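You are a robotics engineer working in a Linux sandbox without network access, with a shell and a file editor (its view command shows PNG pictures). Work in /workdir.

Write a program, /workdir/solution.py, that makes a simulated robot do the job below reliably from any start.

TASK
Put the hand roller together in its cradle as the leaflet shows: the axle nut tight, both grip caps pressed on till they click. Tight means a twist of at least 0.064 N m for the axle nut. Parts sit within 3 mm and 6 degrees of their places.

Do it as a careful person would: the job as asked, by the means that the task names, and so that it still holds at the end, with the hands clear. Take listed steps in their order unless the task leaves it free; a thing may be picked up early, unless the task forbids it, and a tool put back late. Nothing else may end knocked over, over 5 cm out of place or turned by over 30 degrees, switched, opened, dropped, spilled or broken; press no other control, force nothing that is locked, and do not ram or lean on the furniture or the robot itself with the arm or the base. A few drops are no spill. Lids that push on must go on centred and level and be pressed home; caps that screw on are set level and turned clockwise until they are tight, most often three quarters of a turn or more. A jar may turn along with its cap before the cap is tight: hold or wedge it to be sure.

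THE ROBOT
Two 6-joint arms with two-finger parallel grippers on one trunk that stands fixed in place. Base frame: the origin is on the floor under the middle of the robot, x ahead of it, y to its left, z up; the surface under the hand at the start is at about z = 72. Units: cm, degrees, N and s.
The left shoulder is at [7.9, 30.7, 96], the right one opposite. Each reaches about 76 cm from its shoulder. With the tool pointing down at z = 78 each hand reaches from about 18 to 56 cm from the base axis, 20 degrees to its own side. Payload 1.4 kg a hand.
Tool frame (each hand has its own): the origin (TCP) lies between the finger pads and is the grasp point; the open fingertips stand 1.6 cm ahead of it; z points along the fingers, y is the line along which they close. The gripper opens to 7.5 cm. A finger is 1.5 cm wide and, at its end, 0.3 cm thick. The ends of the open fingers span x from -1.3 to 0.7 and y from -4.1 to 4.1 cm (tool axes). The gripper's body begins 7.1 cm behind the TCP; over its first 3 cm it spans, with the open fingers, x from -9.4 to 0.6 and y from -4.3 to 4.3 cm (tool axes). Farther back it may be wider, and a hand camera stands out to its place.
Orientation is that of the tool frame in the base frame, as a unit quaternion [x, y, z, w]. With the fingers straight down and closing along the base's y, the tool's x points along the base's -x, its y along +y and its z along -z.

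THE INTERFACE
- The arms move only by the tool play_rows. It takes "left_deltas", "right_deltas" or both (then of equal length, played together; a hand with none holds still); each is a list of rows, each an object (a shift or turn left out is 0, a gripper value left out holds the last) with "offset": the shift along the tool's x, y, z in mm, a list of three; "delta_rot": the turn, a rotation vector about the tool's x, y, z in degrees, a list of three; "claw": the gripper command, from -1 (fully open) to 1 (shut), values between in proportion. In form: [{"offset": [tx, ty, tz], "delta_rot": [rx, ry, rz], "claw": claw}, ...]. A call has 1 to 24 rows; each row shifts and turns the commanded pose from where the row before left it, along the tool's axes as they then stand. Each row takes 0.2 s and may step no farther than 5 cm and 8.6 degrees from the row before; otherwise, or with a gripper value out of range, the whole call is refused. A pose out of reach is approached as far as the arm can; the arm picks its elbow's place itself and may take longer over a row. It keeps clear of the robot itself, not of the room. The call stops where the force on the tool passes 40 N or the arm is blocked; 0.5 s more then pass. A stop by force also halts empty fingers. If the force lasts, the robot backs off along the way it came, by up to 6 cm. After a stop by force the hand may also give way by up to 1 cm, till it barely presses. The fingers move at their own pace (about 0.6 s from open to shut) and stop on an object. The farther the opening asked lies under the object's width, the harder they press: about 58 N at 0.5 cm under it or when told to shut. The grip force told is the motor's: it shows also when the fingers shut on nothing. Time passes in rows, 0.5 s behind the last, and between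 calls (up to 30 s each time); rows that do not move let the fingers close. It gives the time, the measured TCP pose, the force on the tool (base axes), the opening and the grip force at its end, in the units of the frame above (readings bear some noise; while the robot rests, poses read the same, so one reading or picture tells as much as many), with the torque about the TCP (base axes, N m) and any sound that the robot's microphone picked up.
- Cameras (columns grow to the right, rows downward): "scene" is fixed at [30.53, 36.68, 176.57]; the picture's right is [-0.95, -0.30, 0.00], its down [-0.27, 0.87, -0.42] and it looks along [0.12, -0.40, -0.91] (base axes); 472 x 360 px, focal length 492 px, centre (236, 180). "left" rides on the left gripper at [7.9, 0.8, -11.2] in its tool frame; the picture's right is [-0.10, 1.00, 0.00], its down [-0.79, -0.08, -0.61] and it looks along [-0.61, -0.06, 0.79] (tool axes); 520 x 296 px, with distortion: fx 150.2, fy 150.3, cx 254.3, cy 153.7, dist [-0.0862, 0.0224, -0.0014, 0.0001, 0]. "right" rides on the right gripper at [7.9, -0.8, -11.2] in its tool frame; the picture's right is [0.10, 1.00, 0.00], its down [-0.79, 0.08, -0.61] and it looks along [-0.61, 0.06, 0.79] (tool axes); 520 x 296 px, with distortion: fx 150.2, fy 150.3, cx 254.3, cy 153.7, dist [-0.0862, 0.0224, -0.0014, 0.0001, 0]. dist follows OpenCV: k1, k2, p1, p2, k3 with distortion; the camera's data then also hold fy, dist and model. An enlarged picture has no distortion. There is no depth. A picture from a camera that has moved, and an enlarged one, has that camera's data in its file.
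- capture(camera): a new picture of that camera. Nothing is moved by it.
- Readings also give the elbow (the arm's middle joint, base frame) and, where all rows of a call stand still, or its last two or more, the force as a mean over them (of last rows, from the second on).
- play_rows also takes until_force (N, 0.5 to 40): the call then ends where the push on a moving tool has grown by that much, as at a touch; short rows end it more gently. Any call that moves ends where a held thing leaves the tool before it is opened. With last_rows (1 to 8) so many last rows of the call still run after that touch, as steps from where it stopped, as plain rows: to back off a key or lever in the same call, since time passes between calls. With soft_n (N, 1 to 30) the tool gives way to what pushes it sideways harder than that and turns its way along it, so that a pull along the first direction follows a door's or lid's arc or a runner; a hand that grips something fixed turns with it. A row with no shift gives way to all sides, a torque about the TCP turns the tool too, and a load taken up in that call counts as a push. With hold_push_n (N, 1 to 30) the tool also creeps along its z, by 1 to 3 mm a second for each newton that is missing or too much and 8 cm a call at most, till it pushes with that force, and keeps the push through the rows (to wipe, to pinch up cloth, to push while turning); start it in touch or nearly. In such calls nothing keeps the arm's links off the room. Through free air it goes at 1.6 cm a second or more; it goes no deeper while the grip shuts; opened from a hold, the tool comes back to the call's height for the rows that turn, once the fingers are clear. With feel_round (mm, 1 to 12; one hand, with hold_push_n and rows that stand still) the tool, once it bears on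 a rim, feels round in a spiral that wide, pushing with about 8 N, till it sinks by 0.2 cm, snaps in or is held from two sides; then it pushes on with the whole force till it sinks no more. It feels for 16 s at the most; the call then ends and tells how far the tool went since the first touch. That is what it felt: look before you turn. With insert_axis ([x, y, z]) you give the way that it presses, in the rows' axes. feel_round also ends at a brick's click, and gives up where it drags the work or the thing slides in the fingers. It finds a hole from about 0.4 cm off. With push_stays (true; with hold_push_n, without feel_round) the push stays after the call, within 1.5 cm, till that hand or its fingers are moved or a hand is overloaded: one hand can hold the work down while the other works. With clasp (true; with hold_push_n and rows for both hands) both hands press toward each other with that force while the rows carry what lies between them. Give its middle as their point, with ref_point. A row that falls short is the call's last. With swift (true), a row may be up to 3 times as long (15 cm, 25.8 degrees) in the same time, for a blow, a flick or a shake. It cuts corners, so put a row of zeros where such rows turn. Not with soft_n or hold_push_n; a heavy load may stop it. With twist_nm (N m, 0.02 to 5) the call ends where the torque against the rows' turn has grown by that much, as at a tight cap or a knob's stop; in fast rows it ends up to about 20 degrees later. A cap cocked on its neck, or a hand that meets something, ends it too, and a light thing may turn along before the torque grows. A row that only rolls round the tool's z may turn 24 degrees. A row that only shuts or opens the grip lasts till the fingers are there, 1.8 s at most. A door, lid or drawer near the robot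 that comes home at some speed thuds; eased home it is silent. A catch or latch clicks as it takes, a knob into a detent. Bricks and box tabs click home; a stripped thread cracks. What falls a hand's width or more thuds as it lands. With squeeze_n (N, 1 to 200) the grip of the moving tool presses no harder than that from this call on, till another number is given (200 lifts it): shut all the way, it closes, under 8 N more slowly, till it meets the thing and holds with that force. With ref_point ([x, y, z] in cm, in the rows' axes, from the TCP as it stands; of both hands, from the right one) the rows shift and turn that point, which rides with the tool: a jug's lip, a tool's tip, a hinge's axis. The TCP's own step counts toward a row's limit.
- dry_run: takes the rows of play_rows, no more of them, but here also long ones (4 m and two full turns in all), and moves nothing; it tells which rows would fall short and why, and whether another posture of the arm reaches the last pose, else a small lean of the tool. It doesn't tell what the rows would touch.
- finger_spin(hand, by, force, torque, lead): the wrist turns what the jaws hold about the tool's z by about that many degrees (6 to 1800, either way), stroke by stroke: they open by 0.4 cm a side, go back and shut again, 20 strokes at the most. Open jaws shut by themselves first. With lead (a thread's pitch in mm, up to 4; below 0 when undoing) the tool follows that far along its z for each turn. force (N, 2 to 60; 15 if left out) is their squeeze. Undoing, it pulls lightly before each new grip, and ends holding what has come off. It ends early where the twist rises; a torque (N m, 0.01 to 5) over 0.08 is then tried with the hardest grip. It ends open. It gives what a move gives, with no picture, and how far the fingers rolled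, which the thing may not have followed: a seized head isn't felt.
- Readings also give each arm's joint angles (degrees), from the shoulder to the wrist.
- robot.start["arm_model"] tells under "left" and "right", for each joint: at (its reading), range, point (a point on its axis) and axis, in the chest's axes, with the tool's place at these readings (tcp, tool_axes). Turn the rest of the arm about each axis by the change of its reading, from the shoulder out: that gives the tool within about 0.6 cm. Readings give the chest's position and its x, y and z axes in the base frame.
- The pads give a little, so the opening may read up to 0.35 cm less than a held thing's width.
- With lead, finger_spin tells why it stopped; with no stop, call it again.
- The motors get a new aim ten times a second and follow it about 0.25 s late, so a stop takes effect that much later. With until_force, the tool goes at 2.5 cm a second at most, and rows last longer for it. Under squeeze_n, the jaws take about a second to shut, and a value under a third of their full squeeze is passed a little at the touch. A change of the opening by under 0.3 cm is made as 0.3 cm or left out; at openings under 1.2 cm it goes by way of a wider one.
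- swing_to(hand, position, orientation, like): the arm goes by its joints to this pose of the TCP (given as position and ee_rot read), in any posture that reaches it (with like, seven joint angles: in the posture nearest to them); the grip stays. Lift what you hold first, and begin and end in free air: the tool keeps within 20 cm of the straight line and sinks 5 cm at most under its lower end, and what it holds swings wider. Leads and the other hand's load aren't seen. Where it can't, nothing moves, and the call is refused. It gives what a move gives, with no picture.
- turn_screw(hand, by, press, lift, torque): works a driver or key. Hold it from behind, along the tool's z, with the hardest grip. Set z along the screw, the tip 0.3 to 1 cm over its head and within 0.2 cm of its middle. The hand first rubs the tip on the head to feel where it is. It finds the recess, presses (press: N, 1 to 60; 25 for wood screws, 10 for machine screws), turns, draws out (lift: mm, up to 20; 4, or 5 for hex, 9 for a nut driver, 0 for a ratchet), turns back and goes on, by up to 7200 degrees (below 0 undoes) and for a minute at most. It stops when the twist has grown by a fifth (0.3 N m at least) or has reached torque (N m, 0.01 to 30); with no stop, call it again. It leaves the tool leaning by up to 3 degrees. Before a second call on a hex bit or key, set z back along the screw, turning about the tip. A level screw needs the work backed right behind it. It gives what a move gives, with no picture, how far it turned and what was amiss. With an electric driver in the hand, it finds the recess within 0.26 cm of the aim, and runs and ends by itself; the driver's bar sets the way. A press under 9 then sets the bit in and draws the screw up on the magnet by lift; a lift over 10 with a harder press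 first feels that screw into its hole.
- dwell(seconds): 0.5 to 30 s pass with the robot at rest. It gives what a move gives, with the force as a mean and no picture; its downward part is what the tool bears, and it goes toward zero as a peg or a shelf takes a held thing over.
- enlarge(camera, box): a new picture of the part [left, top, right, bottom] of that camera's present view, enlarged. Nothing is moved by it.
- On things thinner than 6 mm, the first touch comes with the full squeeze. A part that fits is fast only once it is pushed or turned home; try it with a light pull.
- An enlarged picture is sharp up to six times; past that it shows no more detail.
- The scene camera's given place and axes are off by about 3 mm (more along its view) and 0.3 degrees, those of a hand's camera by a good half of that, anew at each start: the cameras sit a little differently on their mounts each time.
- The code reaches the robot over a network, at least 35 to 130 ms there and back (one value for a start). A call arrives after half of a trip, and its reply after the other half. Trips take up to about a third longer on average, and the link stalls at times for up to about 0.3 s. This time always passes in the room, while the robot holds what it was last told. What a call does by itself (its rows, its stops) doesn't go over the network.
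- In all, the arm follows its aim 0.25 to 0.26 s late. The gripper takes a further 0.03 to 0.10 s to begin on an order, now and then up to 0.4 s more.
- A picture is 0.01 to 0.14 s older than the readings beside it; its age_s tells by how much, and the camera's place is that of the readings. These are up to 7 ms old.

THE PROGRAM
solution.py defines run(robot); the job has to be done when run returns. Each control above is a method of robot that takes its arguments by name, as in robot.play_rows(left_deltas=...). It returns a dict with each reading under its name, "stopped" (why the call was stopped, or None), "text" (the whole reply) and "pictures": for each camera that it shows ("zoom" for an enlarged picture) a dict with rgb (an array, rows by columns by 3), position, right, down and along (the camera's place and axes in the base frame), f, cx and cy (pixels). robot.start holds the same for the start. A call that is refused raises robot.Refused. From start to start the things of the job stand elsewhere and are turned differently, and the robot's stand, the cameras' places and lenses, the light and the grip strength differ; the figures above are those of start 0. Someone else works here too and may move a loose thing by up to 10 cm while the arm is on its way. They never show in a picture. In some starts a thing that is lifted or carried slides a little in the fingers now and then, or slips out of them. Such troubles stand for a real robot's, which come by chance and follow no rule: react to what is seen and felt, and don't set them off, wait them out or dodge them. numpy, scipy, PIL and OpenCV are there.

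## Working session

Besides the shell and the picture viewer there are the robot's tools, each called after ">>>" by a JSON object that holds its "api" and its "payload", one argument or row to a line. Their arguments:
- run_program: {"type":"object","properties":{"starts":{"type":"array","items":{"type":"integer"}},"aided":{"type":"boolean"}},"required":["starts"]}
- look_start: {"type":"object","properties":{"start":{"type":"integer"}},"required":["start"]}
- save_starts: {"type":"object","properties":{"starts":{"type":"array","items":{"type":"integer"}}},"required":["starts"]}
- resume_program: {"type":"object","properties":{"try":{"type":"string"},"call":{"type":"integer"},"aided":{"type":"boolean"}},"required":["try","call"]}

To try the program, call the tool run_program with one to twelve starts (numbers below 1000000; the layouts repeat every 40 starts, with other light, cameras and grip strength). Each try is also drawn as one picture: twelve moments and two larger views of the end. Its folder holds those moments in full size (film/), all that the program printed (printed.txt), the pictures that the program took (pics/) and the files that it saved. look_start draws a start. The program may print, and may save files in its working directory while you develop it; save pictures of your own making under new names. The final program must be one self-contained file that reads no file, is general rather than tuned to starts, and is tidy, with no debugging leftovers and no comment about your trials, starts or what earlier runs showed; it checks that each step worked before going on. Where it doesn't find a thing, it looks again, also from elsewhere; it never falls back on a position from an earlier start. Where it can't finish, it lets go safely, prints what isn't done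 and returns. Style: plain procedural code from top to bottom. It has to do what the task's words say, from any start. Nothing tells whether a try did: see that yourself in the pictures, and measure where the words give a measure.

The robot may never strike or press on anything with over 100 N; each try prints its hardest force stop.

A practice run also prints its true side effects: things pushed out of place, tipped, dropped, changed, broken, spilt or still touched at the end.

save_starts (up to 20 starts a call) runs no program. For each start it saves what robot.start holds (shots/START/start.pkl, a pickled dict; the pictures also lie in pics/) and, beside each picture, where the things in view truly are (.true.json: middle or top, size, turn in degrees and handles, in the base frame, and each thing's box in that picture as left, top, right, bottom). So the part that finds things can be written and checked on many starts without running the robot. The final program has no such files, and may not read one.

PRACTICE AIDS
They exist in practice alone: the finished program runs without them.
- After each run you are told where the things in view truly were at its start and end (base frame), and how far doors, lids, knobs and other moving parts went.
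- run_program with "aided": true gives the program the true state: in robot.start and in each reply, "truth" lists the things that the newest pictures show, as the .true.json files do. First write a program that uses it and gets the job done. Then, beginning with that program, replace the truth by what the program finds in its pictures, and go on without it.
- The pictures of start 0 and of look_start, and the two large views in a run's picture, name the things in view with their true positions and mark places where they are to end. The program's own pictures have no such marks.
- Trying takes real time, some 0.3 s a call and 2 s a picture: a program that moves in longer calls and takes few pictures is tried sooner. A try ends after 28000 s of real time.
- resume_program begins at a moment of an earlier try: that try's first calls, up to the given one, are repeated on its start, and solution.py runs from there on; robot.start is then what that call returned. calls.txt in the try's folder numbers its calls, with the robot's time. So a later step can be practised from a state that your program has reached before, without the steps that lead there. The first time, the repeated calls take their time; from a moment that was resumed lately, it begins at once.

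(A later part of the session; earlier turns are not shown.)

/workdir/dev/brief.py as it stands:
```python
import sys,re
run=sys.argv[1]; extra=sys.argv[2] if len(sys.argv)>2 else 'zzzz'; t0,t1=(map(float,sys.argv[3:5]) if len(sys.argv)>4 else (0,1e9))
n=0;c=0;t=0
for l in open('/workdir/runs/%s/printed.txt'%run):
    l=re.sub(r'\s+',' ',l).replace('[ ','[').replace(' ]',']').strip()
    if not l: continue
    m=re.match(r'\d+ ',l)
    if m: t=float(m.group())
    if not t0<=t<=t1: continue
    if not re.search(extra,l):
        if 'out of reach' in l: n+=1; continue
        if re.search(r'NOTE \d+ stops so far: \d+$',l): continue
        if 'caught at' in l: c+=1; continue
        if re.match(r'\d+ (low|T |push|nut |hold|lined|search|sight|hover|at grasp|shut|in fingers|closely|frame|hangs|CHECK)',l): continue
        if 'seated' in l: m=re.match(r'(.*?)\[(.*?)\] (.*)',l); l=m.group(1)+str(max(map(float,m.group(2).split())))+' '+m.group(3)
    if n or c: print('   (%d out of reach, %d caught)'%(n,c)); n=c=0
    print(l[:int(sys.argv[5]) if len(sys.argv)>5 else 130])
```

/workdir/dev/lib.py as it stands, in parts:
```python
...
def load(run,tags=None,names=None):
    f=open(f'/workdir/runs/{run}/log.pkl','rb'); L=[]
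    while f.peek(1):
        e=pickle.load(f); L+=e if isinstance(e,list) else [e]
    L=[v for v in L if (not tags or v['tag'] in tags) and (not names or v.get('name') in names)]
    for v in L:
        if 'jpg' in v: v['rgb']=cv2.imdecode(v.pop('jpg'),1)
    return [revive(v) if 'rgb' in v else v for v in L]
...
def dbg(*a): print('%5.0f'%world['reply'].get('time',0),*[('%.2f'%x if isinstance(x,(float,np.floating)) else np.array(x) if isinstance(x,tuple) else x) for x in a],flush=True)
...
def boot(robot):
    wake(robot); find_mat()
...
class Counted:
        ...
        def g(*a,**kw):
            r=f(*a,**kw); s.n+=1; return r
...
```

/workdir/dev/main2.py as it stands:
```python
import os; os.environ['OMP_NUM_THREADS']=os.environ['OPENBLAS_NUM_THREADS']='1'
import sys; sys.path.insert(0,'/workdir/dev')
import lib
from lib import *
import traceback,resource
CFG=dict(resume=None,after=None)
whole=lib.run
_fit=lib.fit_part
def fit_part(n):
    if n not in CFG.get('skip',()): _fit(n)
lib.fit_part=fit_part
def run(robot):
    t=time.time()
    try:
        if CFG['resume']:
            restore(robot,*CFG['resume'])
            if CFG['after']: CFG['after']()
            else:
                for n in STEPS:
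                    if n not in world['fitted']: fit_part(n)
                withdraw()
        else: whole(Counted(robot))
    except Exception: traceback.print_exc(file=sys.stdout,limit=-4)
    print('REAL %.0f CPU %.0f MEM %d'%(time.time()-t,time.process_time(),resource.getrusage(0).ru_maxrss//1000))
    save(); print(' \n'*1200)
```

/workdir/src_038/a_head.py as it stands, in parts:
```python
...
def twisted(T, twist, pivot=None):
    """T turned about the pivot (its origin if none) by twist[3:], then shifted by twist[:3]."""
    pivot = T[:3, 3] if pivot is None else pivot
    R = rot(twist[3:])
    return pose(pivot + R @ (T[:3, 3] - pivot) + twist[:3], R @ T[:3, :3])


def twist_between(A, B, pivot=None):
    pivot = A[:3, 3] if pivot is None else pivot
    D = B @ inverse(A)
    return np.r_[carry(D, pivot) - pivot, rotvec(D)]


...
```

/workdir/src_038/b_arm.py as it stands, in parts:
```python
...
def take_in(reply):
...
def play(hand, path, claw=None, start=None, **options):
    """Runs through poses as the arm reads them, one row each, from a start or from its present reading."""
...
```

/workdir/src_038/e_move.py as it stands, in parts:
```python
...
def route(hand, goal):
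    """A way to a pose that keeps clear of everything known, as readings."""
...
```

```bash
cd /workdir; for s in 9 49; do grep -v '^ *$' runs/042_start$s/printed.txt | sed 's/  */ /g' | cut -c1-170 | tail -14; done; python3 -c "
import cv2,numpy as np
cv2.imwrite('pics/a.png',np.vstack([cv2.imread('runs/042_start9/scene%s.png'%t) for t in 'AB']))"
```

```text
 49 A slow [[0.0, 0.3], [0.0, 0.3], [0.0, 0.0], [0.0, 0.0]] [ 30. 68. 0. 31. 54. 107. 23.]
 58 B slow [[0.0, 0.0], [0.0, 0.0], [0.0, 0.0], [0.0, 0.0]] [ 21. 57. 0. 53. 40. 76. -20.]
 68 A slow [[0.0, 0.0], [0.0, 0.0], [0.0, 0.0], [0.0, 0.0]] [ 30. 69. 0. 32. 55. 107. 23.]
 77 B slow [[0.0, 0.0], [0.0, 0.0], [0.0, 0.0], [0.0, 0.0]] [ 21. 57. 0. 53. 40. 76. -20.]
 83 A pitch 25 [[8.7, -0.9], [5.6, -4.2], [10.2, -1.5], [5.7, 11.1]] [ 30. 66. 0. 23. 77. 103. 26.]
 89 B pitch 25 [[-0.6, 3.0], [0.0, 0.3], [0.0, 0.0], [0.0, 0.0]] [ 24. 64. 0. 20. 78. 82. -20.]
 95 A pitch 25 [[0.0, 0.0], [0.0, 0.0], [0.0, 0.0], [0.0, 0.0]] [ 30. 66. 0. 19. 78. 102. 26.]
 101 B pitch 25 [[0.0, 0.0], [0.0, 0.0], [0.0, 0.0], [0.0, 0.0]] [ 25. 64. 0. 21. 78. 82. -19.]
 108 A pitch 10 [[-2.2, -8.7], [-2.7, -10.6], [-3.0, -11.5], [-2.1, -8.1]] [28. 64. 0. 28. 85. 94. 26.]
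 109 NOTE 94 right hand out of reach, approached as far as the arm can: row 1 (row 1: joint 4 at its end (1 is at the shoulder); short by 0.3 cm and 3.0 degrees)
 112 B pitch 10 [[1.8, 8.9], [1.5, 6.9], [0.9, 3.9], [0.0, 0.3]] [28. 68. 0. 23. 90. 94. 23.]
 117 A pitch 10 [[0.0, 0.0], [0.0, 0.0], [0.0, 0.0], [0.0, 0.0]] [28. 65. 0. 25. 87. 95. 26.]
 119 NOTE 108 right hand out of reach, approached as far as the arm can: row 7 (row 7: joint 4 at its end (1 is at the shoulder); short by 0.4 cm and 3.0 degrees)
 123 B pitch 10 [[0.0, 0.0], [0.0, 0.0], [0.0, 0.0], [0.0, 0.0]] [ 26. 64. 0. 26. 88. 88. -16.]
 49 A slow [[0.0, 0.0], [0.0, 0.0], [0.0, 0.0], [0.0, 0.0]] [ 30. 66. 0. 36. 51. 107. 23.]
 58 B slow [[0.0, 0.0], [0.0, 0.0], [0.0, 0.0], [0.0, 0.0]] [ 21. 57. 0. 53. 40. 76. -20.]
 67 A slow [[0.0, 0.0], [0.0, 0.0], [0.0, 0.0], [0.0, 0.0]] [ 30. 66. 0. 36. 52. 107. 24.]
 76 B slow [[0.0, 0.0], [0.0, 0.0], [0.0, 0.0], [0.0, 0.0]] [ 21. 57. 0. 53. 40. 76. -20.]
 83 A pitch 25 [[8.0, -7.4], [9.3, 1.8], [13.5, 1.2], [13.2, -1.0]] [ 30. 67. 0. 21. 78. 102. 26.]
 89 B pitch 25 [[1.5, -5.7], [0.6, -2.2], [0.0, 0.0], [0.0, 0.0]] [ 24. 59. 0. 26. 74. 82. -19.]
 95 A pitch 25 [[0.3, 1.8], [0.0, 0.0], [0.0, 0.0], [0.0, 0.0]] [ 30. 68. 0. 19. 80. 102. 26.]
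 101 B pitch 25 [[0.0, 0.2], [0.0, 0.0], [0.0, 0.0], [0.0, 0.0]] [ 24. 64. 0. 18. 79. 82. -19.]
 107 A pitch 10 [[-2.4, -8.7], [-3.0, -10.2], [-1.8, -6.6], [-1.2, -3.9]] [28. 64. 0. 27. 86. 95. 26.]
 108 NOTE 94 right hand out of reach, approached as far as the arm can: row 1 (row 1: joint 4 at its end (1 is at the shoulder); short by 0.5 cm and 6.0 degrees)
 111 B pitch 10 [[0.0, 0.0], [0.0, 0.0], [0.0, 0.0], [0.0, 0.0]] [28. 64. 0. 27. 86. 95. 26.]
 116 A pitch 10 [[1.2, 3.4], [0.6, 2.1], [0.0, 0.0], [0.0, 0.0]] [28. 67. 0. 25. 88. 95. 27.]
 117 NOTE 108 right hand out of reach, approached as far as the arm can: row 1 (row 1: joint 4 at its end (1 is at the shoulder); short by 0.7 cm and 6.0 degrees)
 121 B pitch 10 [[0.0, 0.0], [0.0, 0.0], [0.0, 0.0], [0.0, 0.0]] [28. 67. 0. 25. 88. 95. 27.]
```

View /workdir/pics/a.png

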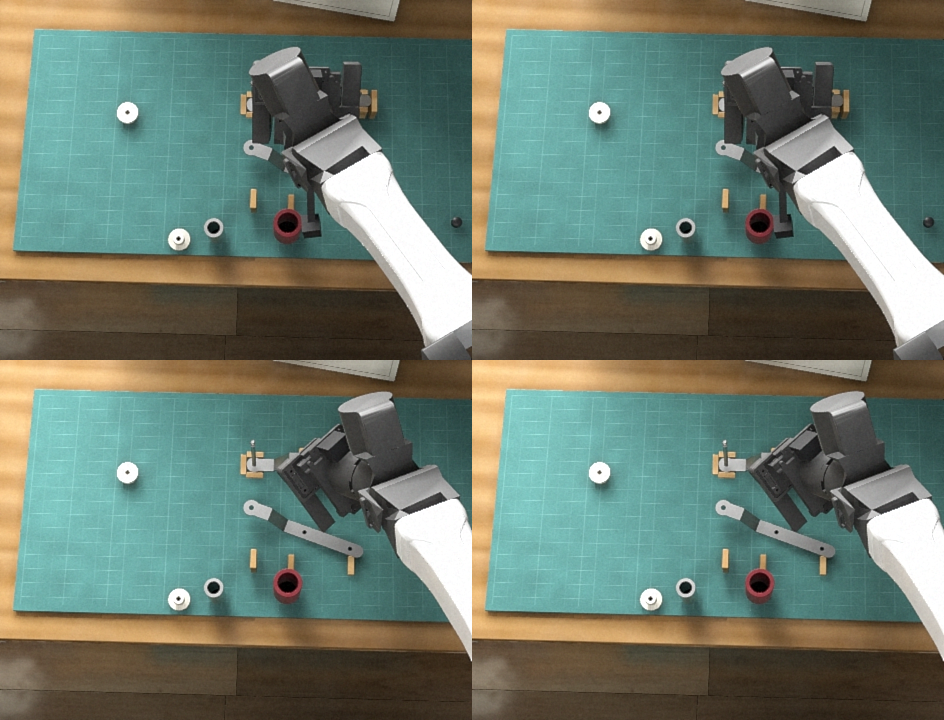

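```bash
cd /workdir; cat > solution.py <<'E'
import sys; sys.path.insert(0,'/workdir/dev')
from main2 import *
def slow(hand,T,k):
    p=[arms[hand]['read']]+route(hand,T); q=[]
    for a,b in zip(p,p[1:]): q+=[twisted(a,twist_between(a,b)*(i+1)/k) for i in range(k)]
    return play(hand,q)
def run(robot):
    boot(Counted(robot))
    L=load('039_start9',['two'])
    A=[v['tool'] for v in L if 1470<v['time']<1471][0]; B=[v['tool'] for v in L if 1480<v['time']<1481][0]
    R=world['robot']
    for n,(tag,T,k) in enumerate([('A',A,1),('B',B,1)]*3+[('A',A,2),('B',B,2)]*3):
        r=slow('right',T,k); ims=[]
        for j in range(2):
            ims+=[R.enlarge(camera='right',box=[70,0,450,216])['pictures']['zoom']['rgb']]
            if n<6: ims+=[cv2.resize(R.enlarge(camera='scene',box=[180,120,340,242])['pictures']['zoom']['rgb'],(388,296))]
            if not j: d=take_in(R.dwell(seconds=2.5))
        W=cv2.createHanningWindow((520,170),cv2.CV_32F); g=[cv2.cvtColor(i,cv2.COLOR_RGB2GRAY)[:170].astype(np.float32) for i in (ims[0],ims[len(ims)//2])]
        dbg(tag,k,'diff %.1f'%np.abs(g[0]-g[1]).mean(),np.array(r['right_joint angles']),np.array(d['right_joint angles'])-r['right_joint angles'],r['right_contact_force'],r['right_torque'])
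        if n<6: cv2.imwrite('s%d.png'%n,np.hstack(ims)[...,::-1])
    print(' \n'*1200)
E
```

```text
(no output)
```

>>> {"api": "run_program", "payload": {
  "starts": [9]
}}

```text
start 9: the program crashed; ended at 26 s after 20 calls; force stops 0; side effects: none; picture: runs/043_start9/film.png
truly, at the start (base frame, cm): nylon bush middle [43.1, 13.8, 73.3], turned 16.0 degrees; roller core middle [43.9, 8.6, 76.1], turned 133.0 degrees; rubber sleeve middle [44.8, -1.1, 76.1], turned -47.0 degrees; nylon bush middle [61.0, 22.0, 73.3], turned 90.0 degrees; wooden grip middle [58.7, -35.7, 73.7], turned -30.0 degrees; side arm middle [53.2, -3.2, 74.5], turned -110.0 degrees; axle nut middle [50.2, -37.0, 73.1], turned 177.0 degrees; grip cap middle [43.0, -29.0, 73.2], turned -45.0 degrees; grip cap middle [46.5, -24.7, 73.2], turned 88.0 degrees
truly, at the end (base frame, cm): nylon bush middle [43.1, 13.8, 73.3], turned 16.0 degrees; roller core middle [43.9, 8.6, 76.1], turned 133.0 degrees; rubber sleeve middle [44.8, -1.1, 76.1], turned -47.0 degrees; nylon bush middle [61.0, 22.0, 73.3], turned 90.0 degrees; wooden grip middle [58.7, -35.7, 73.7], turned -30.0 degrees; side arm middle [53.2, -3.2, 74.5], turned -110.0 degrees; axle nut middle [50.2, -37.0, 73.1], turned 177.0 degrees; grip cap middle [43.0, -29.0, 73.2], turned -45.0 degrees; grip cap middle [46.5, -24.7, 73.2], turned 88.0 degrees; roller frame middle [63.0, -3.7, 77.7], turned -90.0 degrees; project board middle [57.5, -2.0, 74.3], turned -90.0 degrees; hand roller leaflet middle [89.4, 2.9, 85.3], turned -99.0 degrees
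    6 sight left [38. 22. 20.] [57.52 -2.08  0.  ]
    8 sight left [44.   25.92 16.  ] [57.42 -2.03  0.  ]
   14 sight right [ 38. -22.  20.] [58.17 -2.52  0.  ]
   17 sight right [ 44.   -30.52  16.  ] [57.52 -1.98  0.  ]
   17 boot [57.66 -2.15 72.6 ]
   26 A 1 diff 31.3 [ 29.9  71.    0.   29.5  56.8 107.1  23.1] [ 0.   0.   0.   0.5 -0.4  0.1  0. ] [10.8, 6.1, -0.5] [-0.07, 0.16, 0.04]
Traceback (most recent call last):
  File "solution.py", line 20, in run
    if n<6: cv2.imwrite('s%d.png'%n,np.hstack(ims)[...,::-1])
                                    ~~~~~~~~~^^^^^
ValueError: all the input array dimensions except for the concatenation axis must match exactly, but along dimension 0, the array at index 0 has size 295 and the array at index 1 has size 296
```

```bash
cd /workdir; grep -v '^ *$' runs/043_start9/printed.txt | sed 's/  */ /g' | cut -c1-190 | tail -12; python3 -c "
import cv2,numpy as np
cv2.imwrite('pics/a.png',cv2.resize(np.vstack([cv2.imread('runs/043_start9/s%d.png'%t) for t in range(4)]),None,fx=.8,fy=.8))"
```

```text
Traceback (most recent call last):
 File "solution.py", line 20, in run
 if n<6: cv2.imwrite('s%d.png'%n,np.hstack(ims)[...,::-1])
 ~~~~~~~~~^^^^^
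ValueError: all the input array dimensions except for the concatenation axis must match exactly, but along dimension 0, the array at index 0 has size 295 and the array at index 1 has size 29[ WARN:0@0.009] global loadsave.cpp:275 findDecoder imread_('runs/043_start9/s0.png'): can't open/read file: check file path/integrity
[ WARN:0@0.009] global loadsave.cpp:275 findDecoder imread_('runs/043_start9/s1.png'): can't open/read file: check file path/integrity
[ WARN:0@0.009] global loadsave.cpp:275 findDecoder imread_('runs/043_start9/s2.png'): can't open/read file: check file path/integrity
[ WARN:0@0.009] global loadsave.cpp:275 findDecoder imread_('runs/043_start9/s3.png'): can't open/read file: check file path/integrity
Traceback (most recent call last):
  File "<string>", line 3, in <module>
    cv2.imwrite('pics/a.png',cv2.resize(np.vstack([cv2.imread('runs/043_start9/s%d.png'%t) for t in range(4)]),None,fx=.8,fy=.8))
                             ~~~~~~~~~~^^^^^^^^^^^^^^^^^^^^^^^^^^^^^^^^^^^^^^^^^^^^^^^^^^^^^^^^^^^^^^^^^^^^^^^^^^^^^^^^^^^^^^^^^
cv2.error: OpenCV(4.12.0) :-1: error: (-5:Bad argument) in function 'resize'
> Overload resolution failed:
>  - src data type = object is not supported
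>  - Expected Ptr<cv::UMat> for argument 'src'
```

View /workdir/pics/a.png

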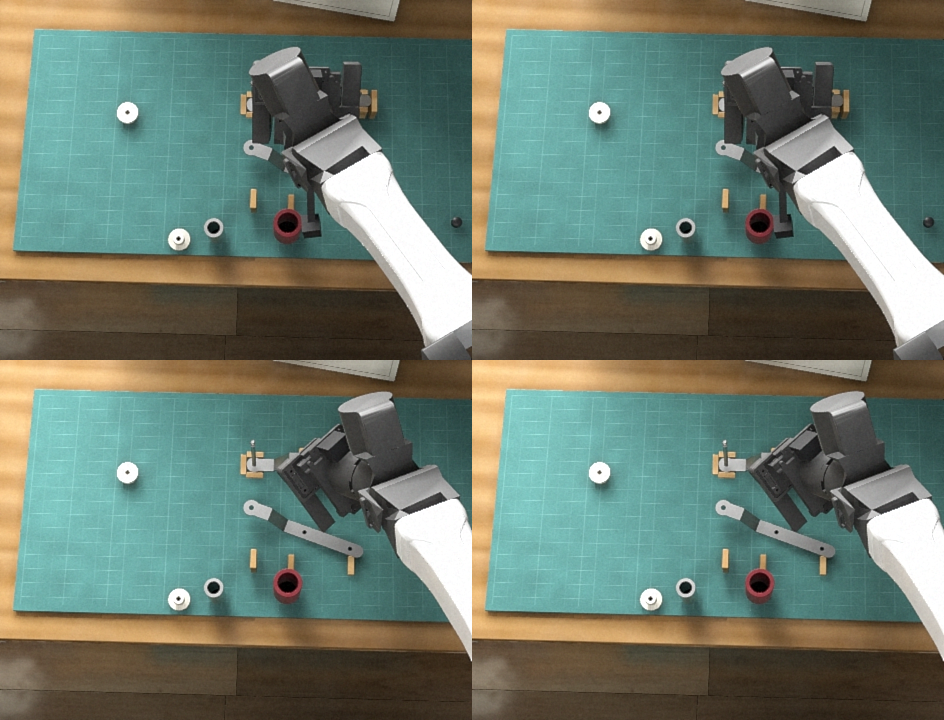

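```bash
cd /workdir; sed -i 's/(388,296))\]/(388,ims[0].shape[0]))]/' solution.py
```

```text
(no output)
```

>>> {"api": "run_program", "payload": {
  "starts": [9]
}}

```text
start 9: the program ran to its end; ended at 99 s after 74 calls; force stops 0; side effects: none; picture: runs/044_start9/film.png
truly, at the start (base frame, cm): nylon bush middle [43.1, 13.8, 73.3], turned 16.0 degrees; roller core middle [43.9, 8.6, 76.1], turned 133.0 degrees; rubber sleeve middle [44.8, -1.1, 76.1], turned -47.0 degrees; nylon bush middle [61.0, 22.0, 73.3], turned 90.0 degrees; wooden grip middle [58.7, -35.7, 73.7], turned -30.0 degrees; side arm middle [53.2, -3.2, 74.5], turned -110.0 degrees; axle nut middle [50.2, -37.0, 73.1], turned 177.0 degrees; grip cap middle [43.0, -29.0, 73.2], turned -45.0 degrees; grip cap middle [46.5, -24.7, 73.2], turned 88.0 degrees
truly, at the end (base frame, cm): nylon bush middle [43.1, 13.8, 73.3], turned 16.0 degrees; roller core middle [43.9, 8.6, 76.1], turned 133.0 degrees; rubber sleeve middle [44.8, -1.1, 76.1], turned -47.0 degrees; nylon bush middle [61.0, 22.0, 73.3], turned 90.0 degrees; wooden grip middle [58.7, -35.7, 73.7], turned -30.0 degrees; side arm middle [53.2, -3.2, 74.5], turned -110.0 degrees; axle nut middle [50.2, -37.0, 73.1], turned 177.0 degrees; grip cap middle [43.0, -29.0, 73.2], turned -45.0 degrees; grip cap middle [46.5, -24.7, 73.2], turned 88.0 degrees; roller frame middle [63.0, -3.7, 77.7], turned -90.0 degrees; project board middle [57.5, -2.0, 74.3], turned -90.0 degrees; hand roller leaflet middle [89.4, 2.9, 85.3], turned -99.0 degrees
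 57.2   0.   53.   39.7  75.7 -20.2] [0. 0. 0. 0. 0. 0. 0.] [-0.1, 1.2, -0.6] [0.02, -0.01, -0.08]
```

```bash
cd /workdir; grep -v '^ *$' runs/044_start9/printed.txt | sed 's/  */ /g' | cut -c1-190 | tail -12; python3 -c "
import cv2,numpy as np
cv2.imwrite('pics/a.png',cv2.resize(np.vstack([cv2.imread('runs/044_start9/s%d.png'%t) for t in range(4)]),None,fx=.8,fy=.8))"
```

```text
 26 A 1 diff 27.6 [ 30. 68.5 0. 31.2 54.6 106.9 23.4] [0. 0. 0. 1.1 0. 0. 0. ] [6.9, 4.7, 1.7] [-0.05, 0.11, 0.04]
 32 B 1 diff 30.4 [ 21. 57.8 0. 53.4 40.4 75.9 -20.2] [-0.1 -0.3 0. -0.1 -0.3 -0.3 -0.3] [-8.0, -2.6, -2.2] [0.0, -0.04, -0.09]
 38 A 1 diff 31.8 [ 29.7 67.8 0. 30.5 54.4 107. 23.2] [ 0. 0.1 0. -0.1 0.1 0. -0.1] [10.5, 6.0, 0.7] [-0.07, 0.11, 0.09]
 44 B 1 diff 35.1 [ 21. 58.2 0. 53.8 40.9 75.9 -20.6] [ 0. 0. 0. -1.7 0.2 0. 0. ] [-7.0, -3.2, -3.0] [0.01, -0.02, -0.03]
 50 A 1 diff 14.0 [ 29.7 67. 0. 33.6 52.7 106.9 23.1] [ 0. 0.4 0. -0.7 0.4 0.1 0. ] [-2.0, -2.9, 1.0] [0.15, -0.03, 0.0]
 56 B 1 diff 20.8 [ 20.9 57.8 0. 54.2 40.8 75.6 -20.6] [ 0. -0.1 0. -1. -0.1 0.1 0.1] [-4.1, -0.9, -4.2] [-0.06, 0.01, -0.11]
 63 A 2 diff 12.8 [ 29.7 69.3 0. 28.4 55.5 107. 22.7] [0. 0. 0. 0.4 0. 0. 0. ] [8.0, 3.9, 2.4] [-0.05, 0.08, 0.06]
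 70 B 2 diff 9.3 [ 21. 57.3 0. 53.2 40. 75.7 -20.1] [0. 0. 0. 0. 0. 0. 0.] [-3.3, -0.8, -1.9] [-0.03, 0.01, -0.06]
 77 A 2 diff 5.3 [ 29.5 67.8 0. 31.5 53.6 106.5 22.6] [0. 0. 0. 0.1 0. 0. 0. ] [7.1, 4.2, 2.2] [-0.01, 0.01, 0.04]
 84 B 2 diff 13.0 [ 21. 57.7 0. 52.1 41.1 75.8 -20.2] [ 0. -0.1 0. 0. 0. 0. 0. ] [2.4, 1.0, -0.4] [0.0, -0.01, -0.02]
 92 A 2 diff 5.3 [ 29.6 68.5 0. 31. 54.9 106.8 22.9] [0. 0.1 0. 0.2 0. 0. 0.1] [12.4, 6.9, 0.8] [-0.08, 0.13, 0.05]
 99 B 2 diff 2.3 [ 21. 57.2 0. 53. 39.7 75.7 -20.2] [0. 0. 0. 0. 0. 0. 0.] [-0.1, 1.2, -0.6] [0.02, -0.01, -0.08]
```

View /workdir/pics/a.png

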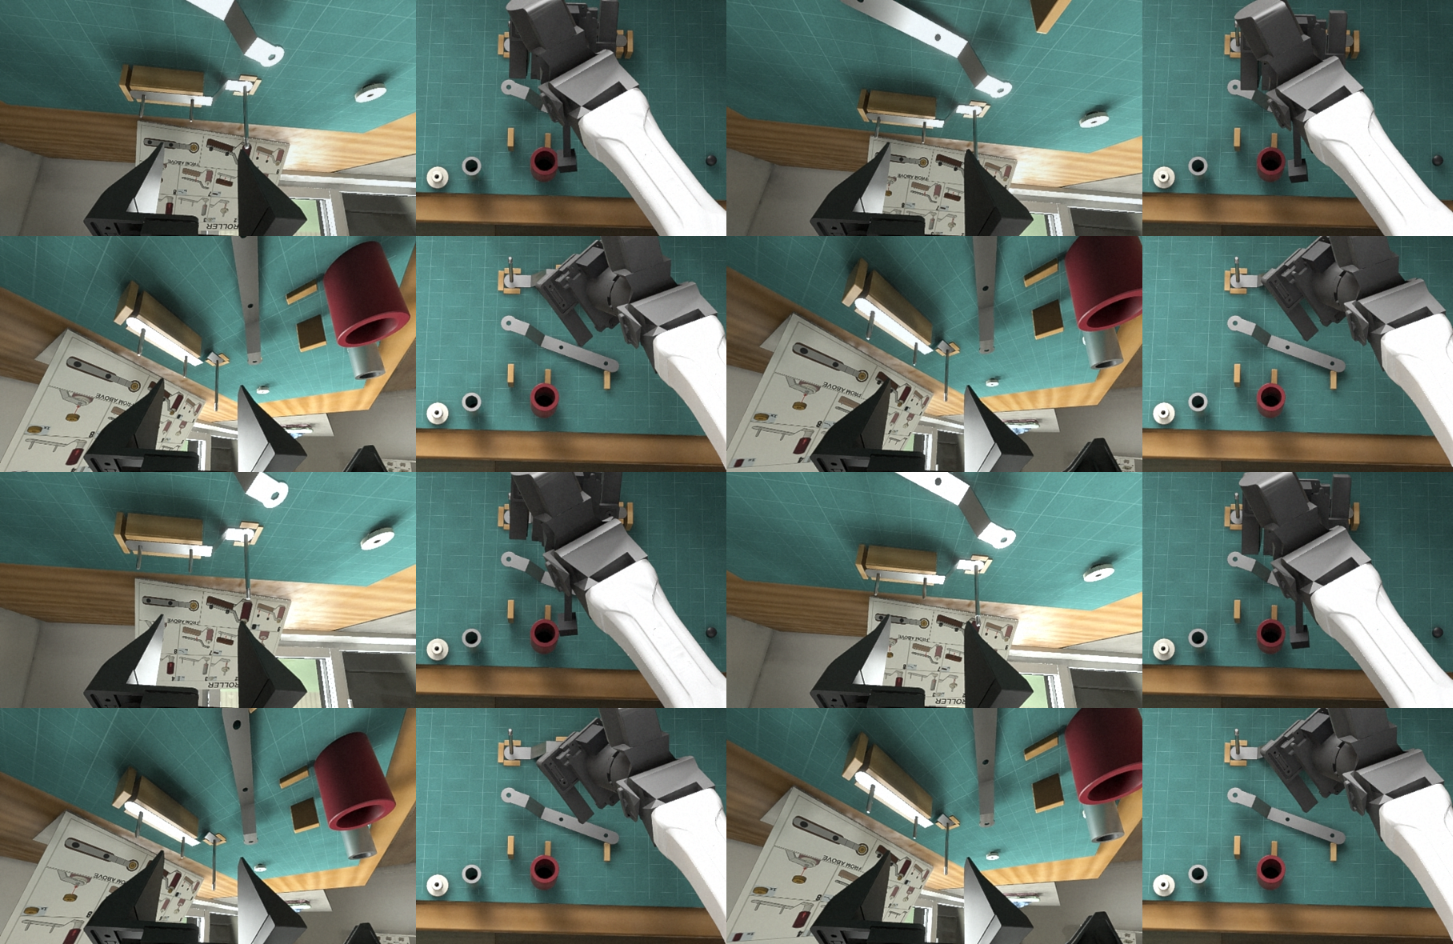

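```bash
cd /workdir; awk '/CHECKPOINT sleeve/{f=1} /CHECKPOINT upper/{f=0} f' runs/039_start3/printed.txt | grep -E 'PLAN|caught|Trying|seated|shut|closely|hold' | sed 's/  */ /g' | cut -c1-120 | awk '!/hold/ || NR<14' | head -48; for r in 3 8; do grep -B7 'arm has shifted' runs/039_start$r/printed.txt | sed 's/  */ /g' | cut -c1-150; done
```

```text
 278 closely sleeve 0.95 [-2.71 -4.34 -0. ] tilt 0.3 yaw -1.9 -> [-2.72 -4.33 0. ] tilt 0.0 yaw -1.9
 278 PLAN sleeve True left -0.90 [ 0.6 -0.37 -0.71] [ 0.67 -0.25 -0.7 ] [5.59 5.95 8.09]
 290 shut 3.62 1.10 [-2.8 1.1 0.7]
 293 hold 1 0.74 [-0.93 0.03 0.86] [-0.17 -2.55 0.14] 3.62
 297 hold 1 0.76 [-0.04 0.13 0.2 ] [-0.13 0.14 0.12] 3.62
 309 hold 1 0.74 [ 0.08 0.08 -0.09] [-0.03 -0.06 0.03] 3.68
 320 hold 1 0.77 [ 1.06 0.29 -1.05] [-0.07 4.02 0.08] 3.68
 320 caught at [0.06 0.02] [0. 0.] [ 0.49 -0.11 6.93] [0.13 0.06 6.93]
 336 hold 1 0.73 [ 0.57 0.21 -0.79] [-0.16 1.72 0.18] 3.66
 336 caught at [-0.11 -0.05] [-0.09 0.01] [ 0.41 -0.24 6.94] [ 0.14 -0.12 6.95]
 356 hold 2 0.70 [ 0.45 -0.04 -0.66] [ 0.02 1.51 -0.03] 3.68
 356 caught at [0.02 0.12] [-0.05 0.05] [ 0.23 -0.11 6.88] [0.01 0. 6.88]
 383 hold 4 0.80 [ 0.47 -0. -1.28] [-0.09 3.37 0.13] 3.66
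 383 caught at [ 0.12 -0.06] [-0.01 -0.05] [ 0.26 -0.19 6.89] [-0.06 -0.11 6.93]
 395 caught at [-0.02 -0.03] [-0.11 0.02] [ 0.16 -0.08 6.98] [ 0.02 -0.06 6.99]
 407 caught at [-0.05 0.12] [-0.18 0.08] [ 0.28 -0.02 6.98] [0.05 0.09 6.96]
 424 caught at [-0.21 0.08] [-0.21 0.06] [ 0.19 -0.02 6.91] [-0.02 0.04 6.91]
 446 caught at [ 0.01 -0.2 ] [-0.02 -0.12] [ 0.36 -0.15 6.92] [ 0.16 -0.22 6.98]
 458 caught at [-0.04 -0. ] [-0.13 0.04] [ 0.32 -0.03 6.89] [0.14 0.01 6.91]
 468 caught at [ 0.16 -0.01] [ 0.12 -0.05] [ 0.29 -0.15 7.03] [ 0.35 -0.17 7.06]
 484 caught at [ 0.19 -0.18] [ 0.08 -0.14] [ 0.29 -0.19 7. ] [ 0.33 -0.31 7.01]
 506 caught at [-0.05 0.09] [-0.2 0.09] [ 0.3 -0.03 7.02] [0.1 0.06 7.02]
 519 caught at [ 0.06 -0.24] [-0.03 -0.09] [ 0.3 -0.2 7.04] [ 0.27 -0.29 7.04]
 553 caught at [ 0.05 -0.04] [-0.03 -0.08] [ 0.33 -0.09 6.99] [ 0.32 -0.21 7. ]
Trying again: the sleeve does not go on
 583 closely sleeve 0.94 [-7.97 24.88 -0.01] tilt 0.3 yaw -55.1 -> [-7.95 24.89 0. ] tilt 0.0 yaw -55.1
 583 PLAN sleeve True left -0.90 [ 0.7 -0.06 -0.71] [ 0.67 -0.25 -0.7 ] [5.66 5.92 1.09]
 598 shut 3.60 2.30 [0.1 0.1 1. ]
 634 caught at [-0.02 -0.04] [0. 0.] [ 0.28 -0.05 6.9 ] [0.02 0.05 6.93]
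 648 caught at [0.02 0.16] [0.01 0.06] [ 0.13 -0.13 6.97] [ 0.14 -0.07 6.97]
 660 caught at [ 0.2 -0. ] [ 0.06 -0.02] [ 0.37 -0.19 6.97] [ 0.23 -0.13 6.96]
 681 caught at [-0.07 0.03] [-0.09 0.02] [ 0.28 -0.08 6.93] [ 0.06 -0.01 6.93]
 696 caught at [ 0.13 -0.02] [ 0.03 -0.03] [ 0.34 -0.11 6.88] [ 0.06 -0.01 6.91]
 712 caught at [0.1 0.03] [-0.02 0.01] [ 0.28 -0.06 7. ] [ 0.2 -0.02 7. ]
 757 seated sleeve [0.77 0.78 0.43 0.35 0.33 0.37 0.34 0.35 0.32 0. ] [-0.04 0.01 0.02]
 1049 hover arm 0.92 [-0.26 -0.19 -0.11 0.03 -0.05 -0.04]
 1065 at grasp [ 0.58 -0.63 0.67 0.01 0. -0. ] [-0.5 -0.7 -1.1]
 1067 shut 0.26 52.30 [-0.7 -0.3 0.2]
 1067 in fingers 0.80 [-0.08 -0.19 0.07 0.01 -0.05 -0.08] [11.08 -0.09 1.23]
 1068 hold 1 0.88 [-0.04 0.29 -0.53] [-0.34 -1.25 -0.16] 0.26
 1087 watch [array([-0.73, -0.43, 0.53]), array([-0.43, -0.73, 0.54])]
 1087 hold 7 0.24 [ 1.43 -0.36 0.68] [ 0.01 -0.1 -1.18] 0.26
Trying again: the arm has shifted too far in the fingers
 780 low 1.63 lag 0.00 [ 0.68 -0.29 0.49 -0.35 0.33 -0.35] [-0.2 -1.1 0. ] 0.24
 781 low 1.48 lag 0.05 [ 0.41 0.04 0.04 -0.06 -0.19 -0.05] [ 2. -0.9 -2.5] 0.24
 782 low 1.43 lag 0.21 [ 0.47 0.14 0.18 -0.01 -0.04 -0. ] [-3.8 1.7 1.8] 0.24
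 783 low 1.45 lag 0.42 [ 0.77 -0.13 0.64 -0.4 0.46 -0.4 ] [-2.1 1.4 2.2] 0.24
 784 low 1.47 lag 0.64 [ 0.76 0.11 0.79 -0.13 0.68 -0.13] [-0.6 0.1 0.6] 0.24
 785 low 1.44 lag 0.81 [ 0.62 -0.01 0.54 -0.35 0.24 -0.35] [-0.8 0.3 1.4] 0.24
 785 hold 7 0.38 [-0.87 0. 0.53] [ 0. 0.24 -0.02] 0.24
Trying again: the arm has shifted too far in the fingers
```

```bash
cd /workdir; for r in 2 5; do grep -B5 -A4 'thud' runs/039_start$r/printed.txt | sed 's/  */ /g' | cut -c1-140; echo; done; python3 dev/brief.py 039_start2 'CHECK|search|closely' | head -30 | sed 's/  */ /g' | cut -c1-120; awk '/CHECKPOINT sleeve/{f=1} f' runs/039_start3/printed.txt | grep -m1 -B14 'caught' | sed 's/  */ /g' | cut -c1-120
```

```text
 417 low 8.58 lag 0.04 [ 0.89 -0.54] [ 2.7 -0.7 1.4] 2.78
 418 low 8.48 lag 0.30 [ 0.75 -0.5 ] [-1.6 0.4 2. ] 2.78
 418 low 8.47 lag 0.49 [ 0.69 -0.77] [-1.2 0.2 3. ] 2.78
 419 low 8.47 lag 0.69 [ 0.78 -0.62] [ 3.1 -1.6 5.4] 2.78
 420 low 8.45 lag 0.87 [ 0.75 -0.72] [ 3.7 -2.5 5.3] 2.78
 422 NOTE 221 heard: thud
 422 hangs? 0.05 [5.76 5.93 8.77] tilt 3.8 yaw -30.2 8.47
 434 frame 0.70 [5.48 5.97 0.03] tilt 0.2 yaw -90.1
 434 seated lower bush [0.75 0.75 0.75 0.75 0.43 0.43 0.4 0.29 0.26 0.07] [ 0.03 0.02 -0.03]
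 434 CHECKPOINT core 238

 138 hold 1 0.81 [ 0.09 0.02 -0.12] [-0.08 0.07 -0. ] 2.77
 139 low 8.97 lag 0.00 [ 0.38 -0.13] [ 1. -0.5 0.5] 2.77
 140 low 8.54 lag 0.07 [ 0.8 -0.15] [ 5.7 -3. 2.4] 2.77
 140 low 8.50 lag 0.53 [ 0.77 -0.1 ] [ 4. -2.4 3.9] 2.77
 141 low 8.49 lag 0.72 [ 0.71 -0.12] [ 5.4 -2.9 5.4] 2.77
 143 NOTE 94 heard: thud
 143 hangs? 0.10 [5.64 6.02 8.93] tilt 2.3 yaw -30.1 8.63
 155 frame 0.84 [ 5.51 5.96 -0.02] tilt 0.3 yaw -89.9
 155 seated lower bush [0.8 0.8 0.8 0.8 0.47 0.48 0.45 0.34 0.35 0.14] [0.01 0.05 0.02]
 155 CHECKPOINT core 111

18 boot [37.65 3.15 72.6]
70 search sleeve 0.97 [-11.43 12.19 0.] tilt 0.1 yaw 1.7
70 search core 0.84 [-9.93 -1.99 -0.] tilt 0.2 yaw -3.5
70 search grip 0.97 [-1.82 5.87 -0.01] tilt 0.0 yaw 143.4
70 search arm 0.88 [-4.39 29.76 0.08] tilt 0.7 yaw 35.1
70 search lower bush 0.89 [3.48 23.99 1.52] tilt 177.3 yaw 1.9
70 search upper bush 0.71 [-13.92 20.27 -0.01] tilt 0.4 yaw 13.8
70 search nut 0.95 [-16.21 -15.43 0.01] tilt 2.1 yaw -1.7
70 search near cap 0.96 [-1.62 -22.23 0.01] tilt 0.6 yaw -6.4
70 search far cap 0.94 [0.07 -14.64 0.02] tilt 1.2 yaw 8.7
95 CHECKPOINT lower bush 52
111 closely lower bush 0.46 [-13.94 20.27 0.06] tilt 0.3 yaw -28.5 -> [-13.94 20.27 0.] tilt 0.0 yaw -28.5
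111 search lower bush 0.53 [-13.91 20.27 0.] tilt 1.2 yaw 0.3
164 search sleeve 0.96 [-11.44 12.18 0.] tilt 0.3 yaw 3.1
164 search core 0.88 [-9.93 -1.98 0.01] tilt 0.3 yaw 5.0
164 search grip 0.90 [-1.82 5.88 0.01] tilt 0.1 yaw 143.4
164 search arm 0.89 [-4.41 29.78 0.06] tilt 0.1 yaw 35.0
164 search lower bush 0.87 [3.48 23.99 1.52] tilt 177.6 yaw 3.0
164 search upper bush 0.71 [-13.92 20.28 -0.] tilt 0.2 yaw -0.1
164 search nut 0.98 [-16.21 -15.42 0.] tilt 1.9 yaw -2.0
164 search near cap 0.98 [0.09 -14.62 0.02] tilt 1.1 yaw 6.3
164 search far cap 0.96 [-1.62 -22.22 0.01] tilt 0.6 yaw -3.6
190 closely lower bush 0.47 [-13.94 20.27 0.01] tilt 0.3 yaw 6.3 -> [-13.94 20.28 0.] tilt 0.0 yaw 6.3
190 search lower bush 0.56 [-13.92 20.27 0.04] tilt 1.6 yaw 0.1
200 closely lower bush 0.55 [-13.93 20.27 0.02] tilt 0.1 yaw -8.7 -> [-13.93 20.27 0.] tilt 0.0 yaw -8.7
200 search lower bush 0.64 [-13.93 20.26 0.04] tilt 1.7 yaw -8.9
252 search sleeve 0.97 [-11.43 12.19 0.01] tilt 0.2 yaw -0.9
252 search core 0.85 [-9.95 -1.99 0.] tilt 0.3 yaw -4.9
252 search grip 0.97 [-1.81 5.89 -0.01] tilt 0.5 yaw 143.4
252 search arm 0.85 [-4.41 29.78 0.05] tilt 0.2 yaw 35.0
 308 low 8.87 lag 0.31 [ 0.81 -0.57] [ 6.4 -2.7 1.6] 3.68
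 309 low 8.57 lag 0.18 [-0.28 -0.29] [ 1.2 0.3 -0.3] 3.68
 309 hold 1 0.74 [ 0.08 0.08 -0.09] [-0.03 -0.06 0.03] 3.68
 310 low 8.14 lag 0.00 [ 0.57 -0.06] [ 9.2 -2.9 -0.1] 3.68
 311 low 7.61 lag 0.07 [1.2 0.66] [ 0.8 -0.5 0.7] 3.68
 312 low 7.41 lag 0.02 [0.34 0.94] [ 0.3 -0.6 0.8] 3.68
 314 lined up [0.07 0.13]
 315 low 7.15 lag 0.00 [0.51 0.27] [ 6.1 -1.4 0.4] 3.68
 316 low 7.01 lag 0.06 [0.6 0.2] [ 0. -0.5 0.2] 3.68
 317 low 6.92 lag 0.17 [ 3.28 -0.54] [-11.6 4. 0.2] 3.68
 318 low 6.97 lag 0.41 [ 4.67 -0.5 ] [ 2.7 -0.5 1.8] 3.68
 319 low 6.95 lag 0.59 [ 5.19 -1.15] [ 1.3 -1. 3. ] 3.68
 320 low 6.93 lag 0.77 [ 4.86 -1.15] [ 1.6 -0.5 1.9] 3.68
 320 hold 1 0.77 [ 1.06 0.29 -1.05] [-0.07 4.02 0.08] 3.68
 320 caught at [0.06 0.02] [0. 0.] [ 0.49 -0.11 6.93] [0.13 0.06 6.93]
```

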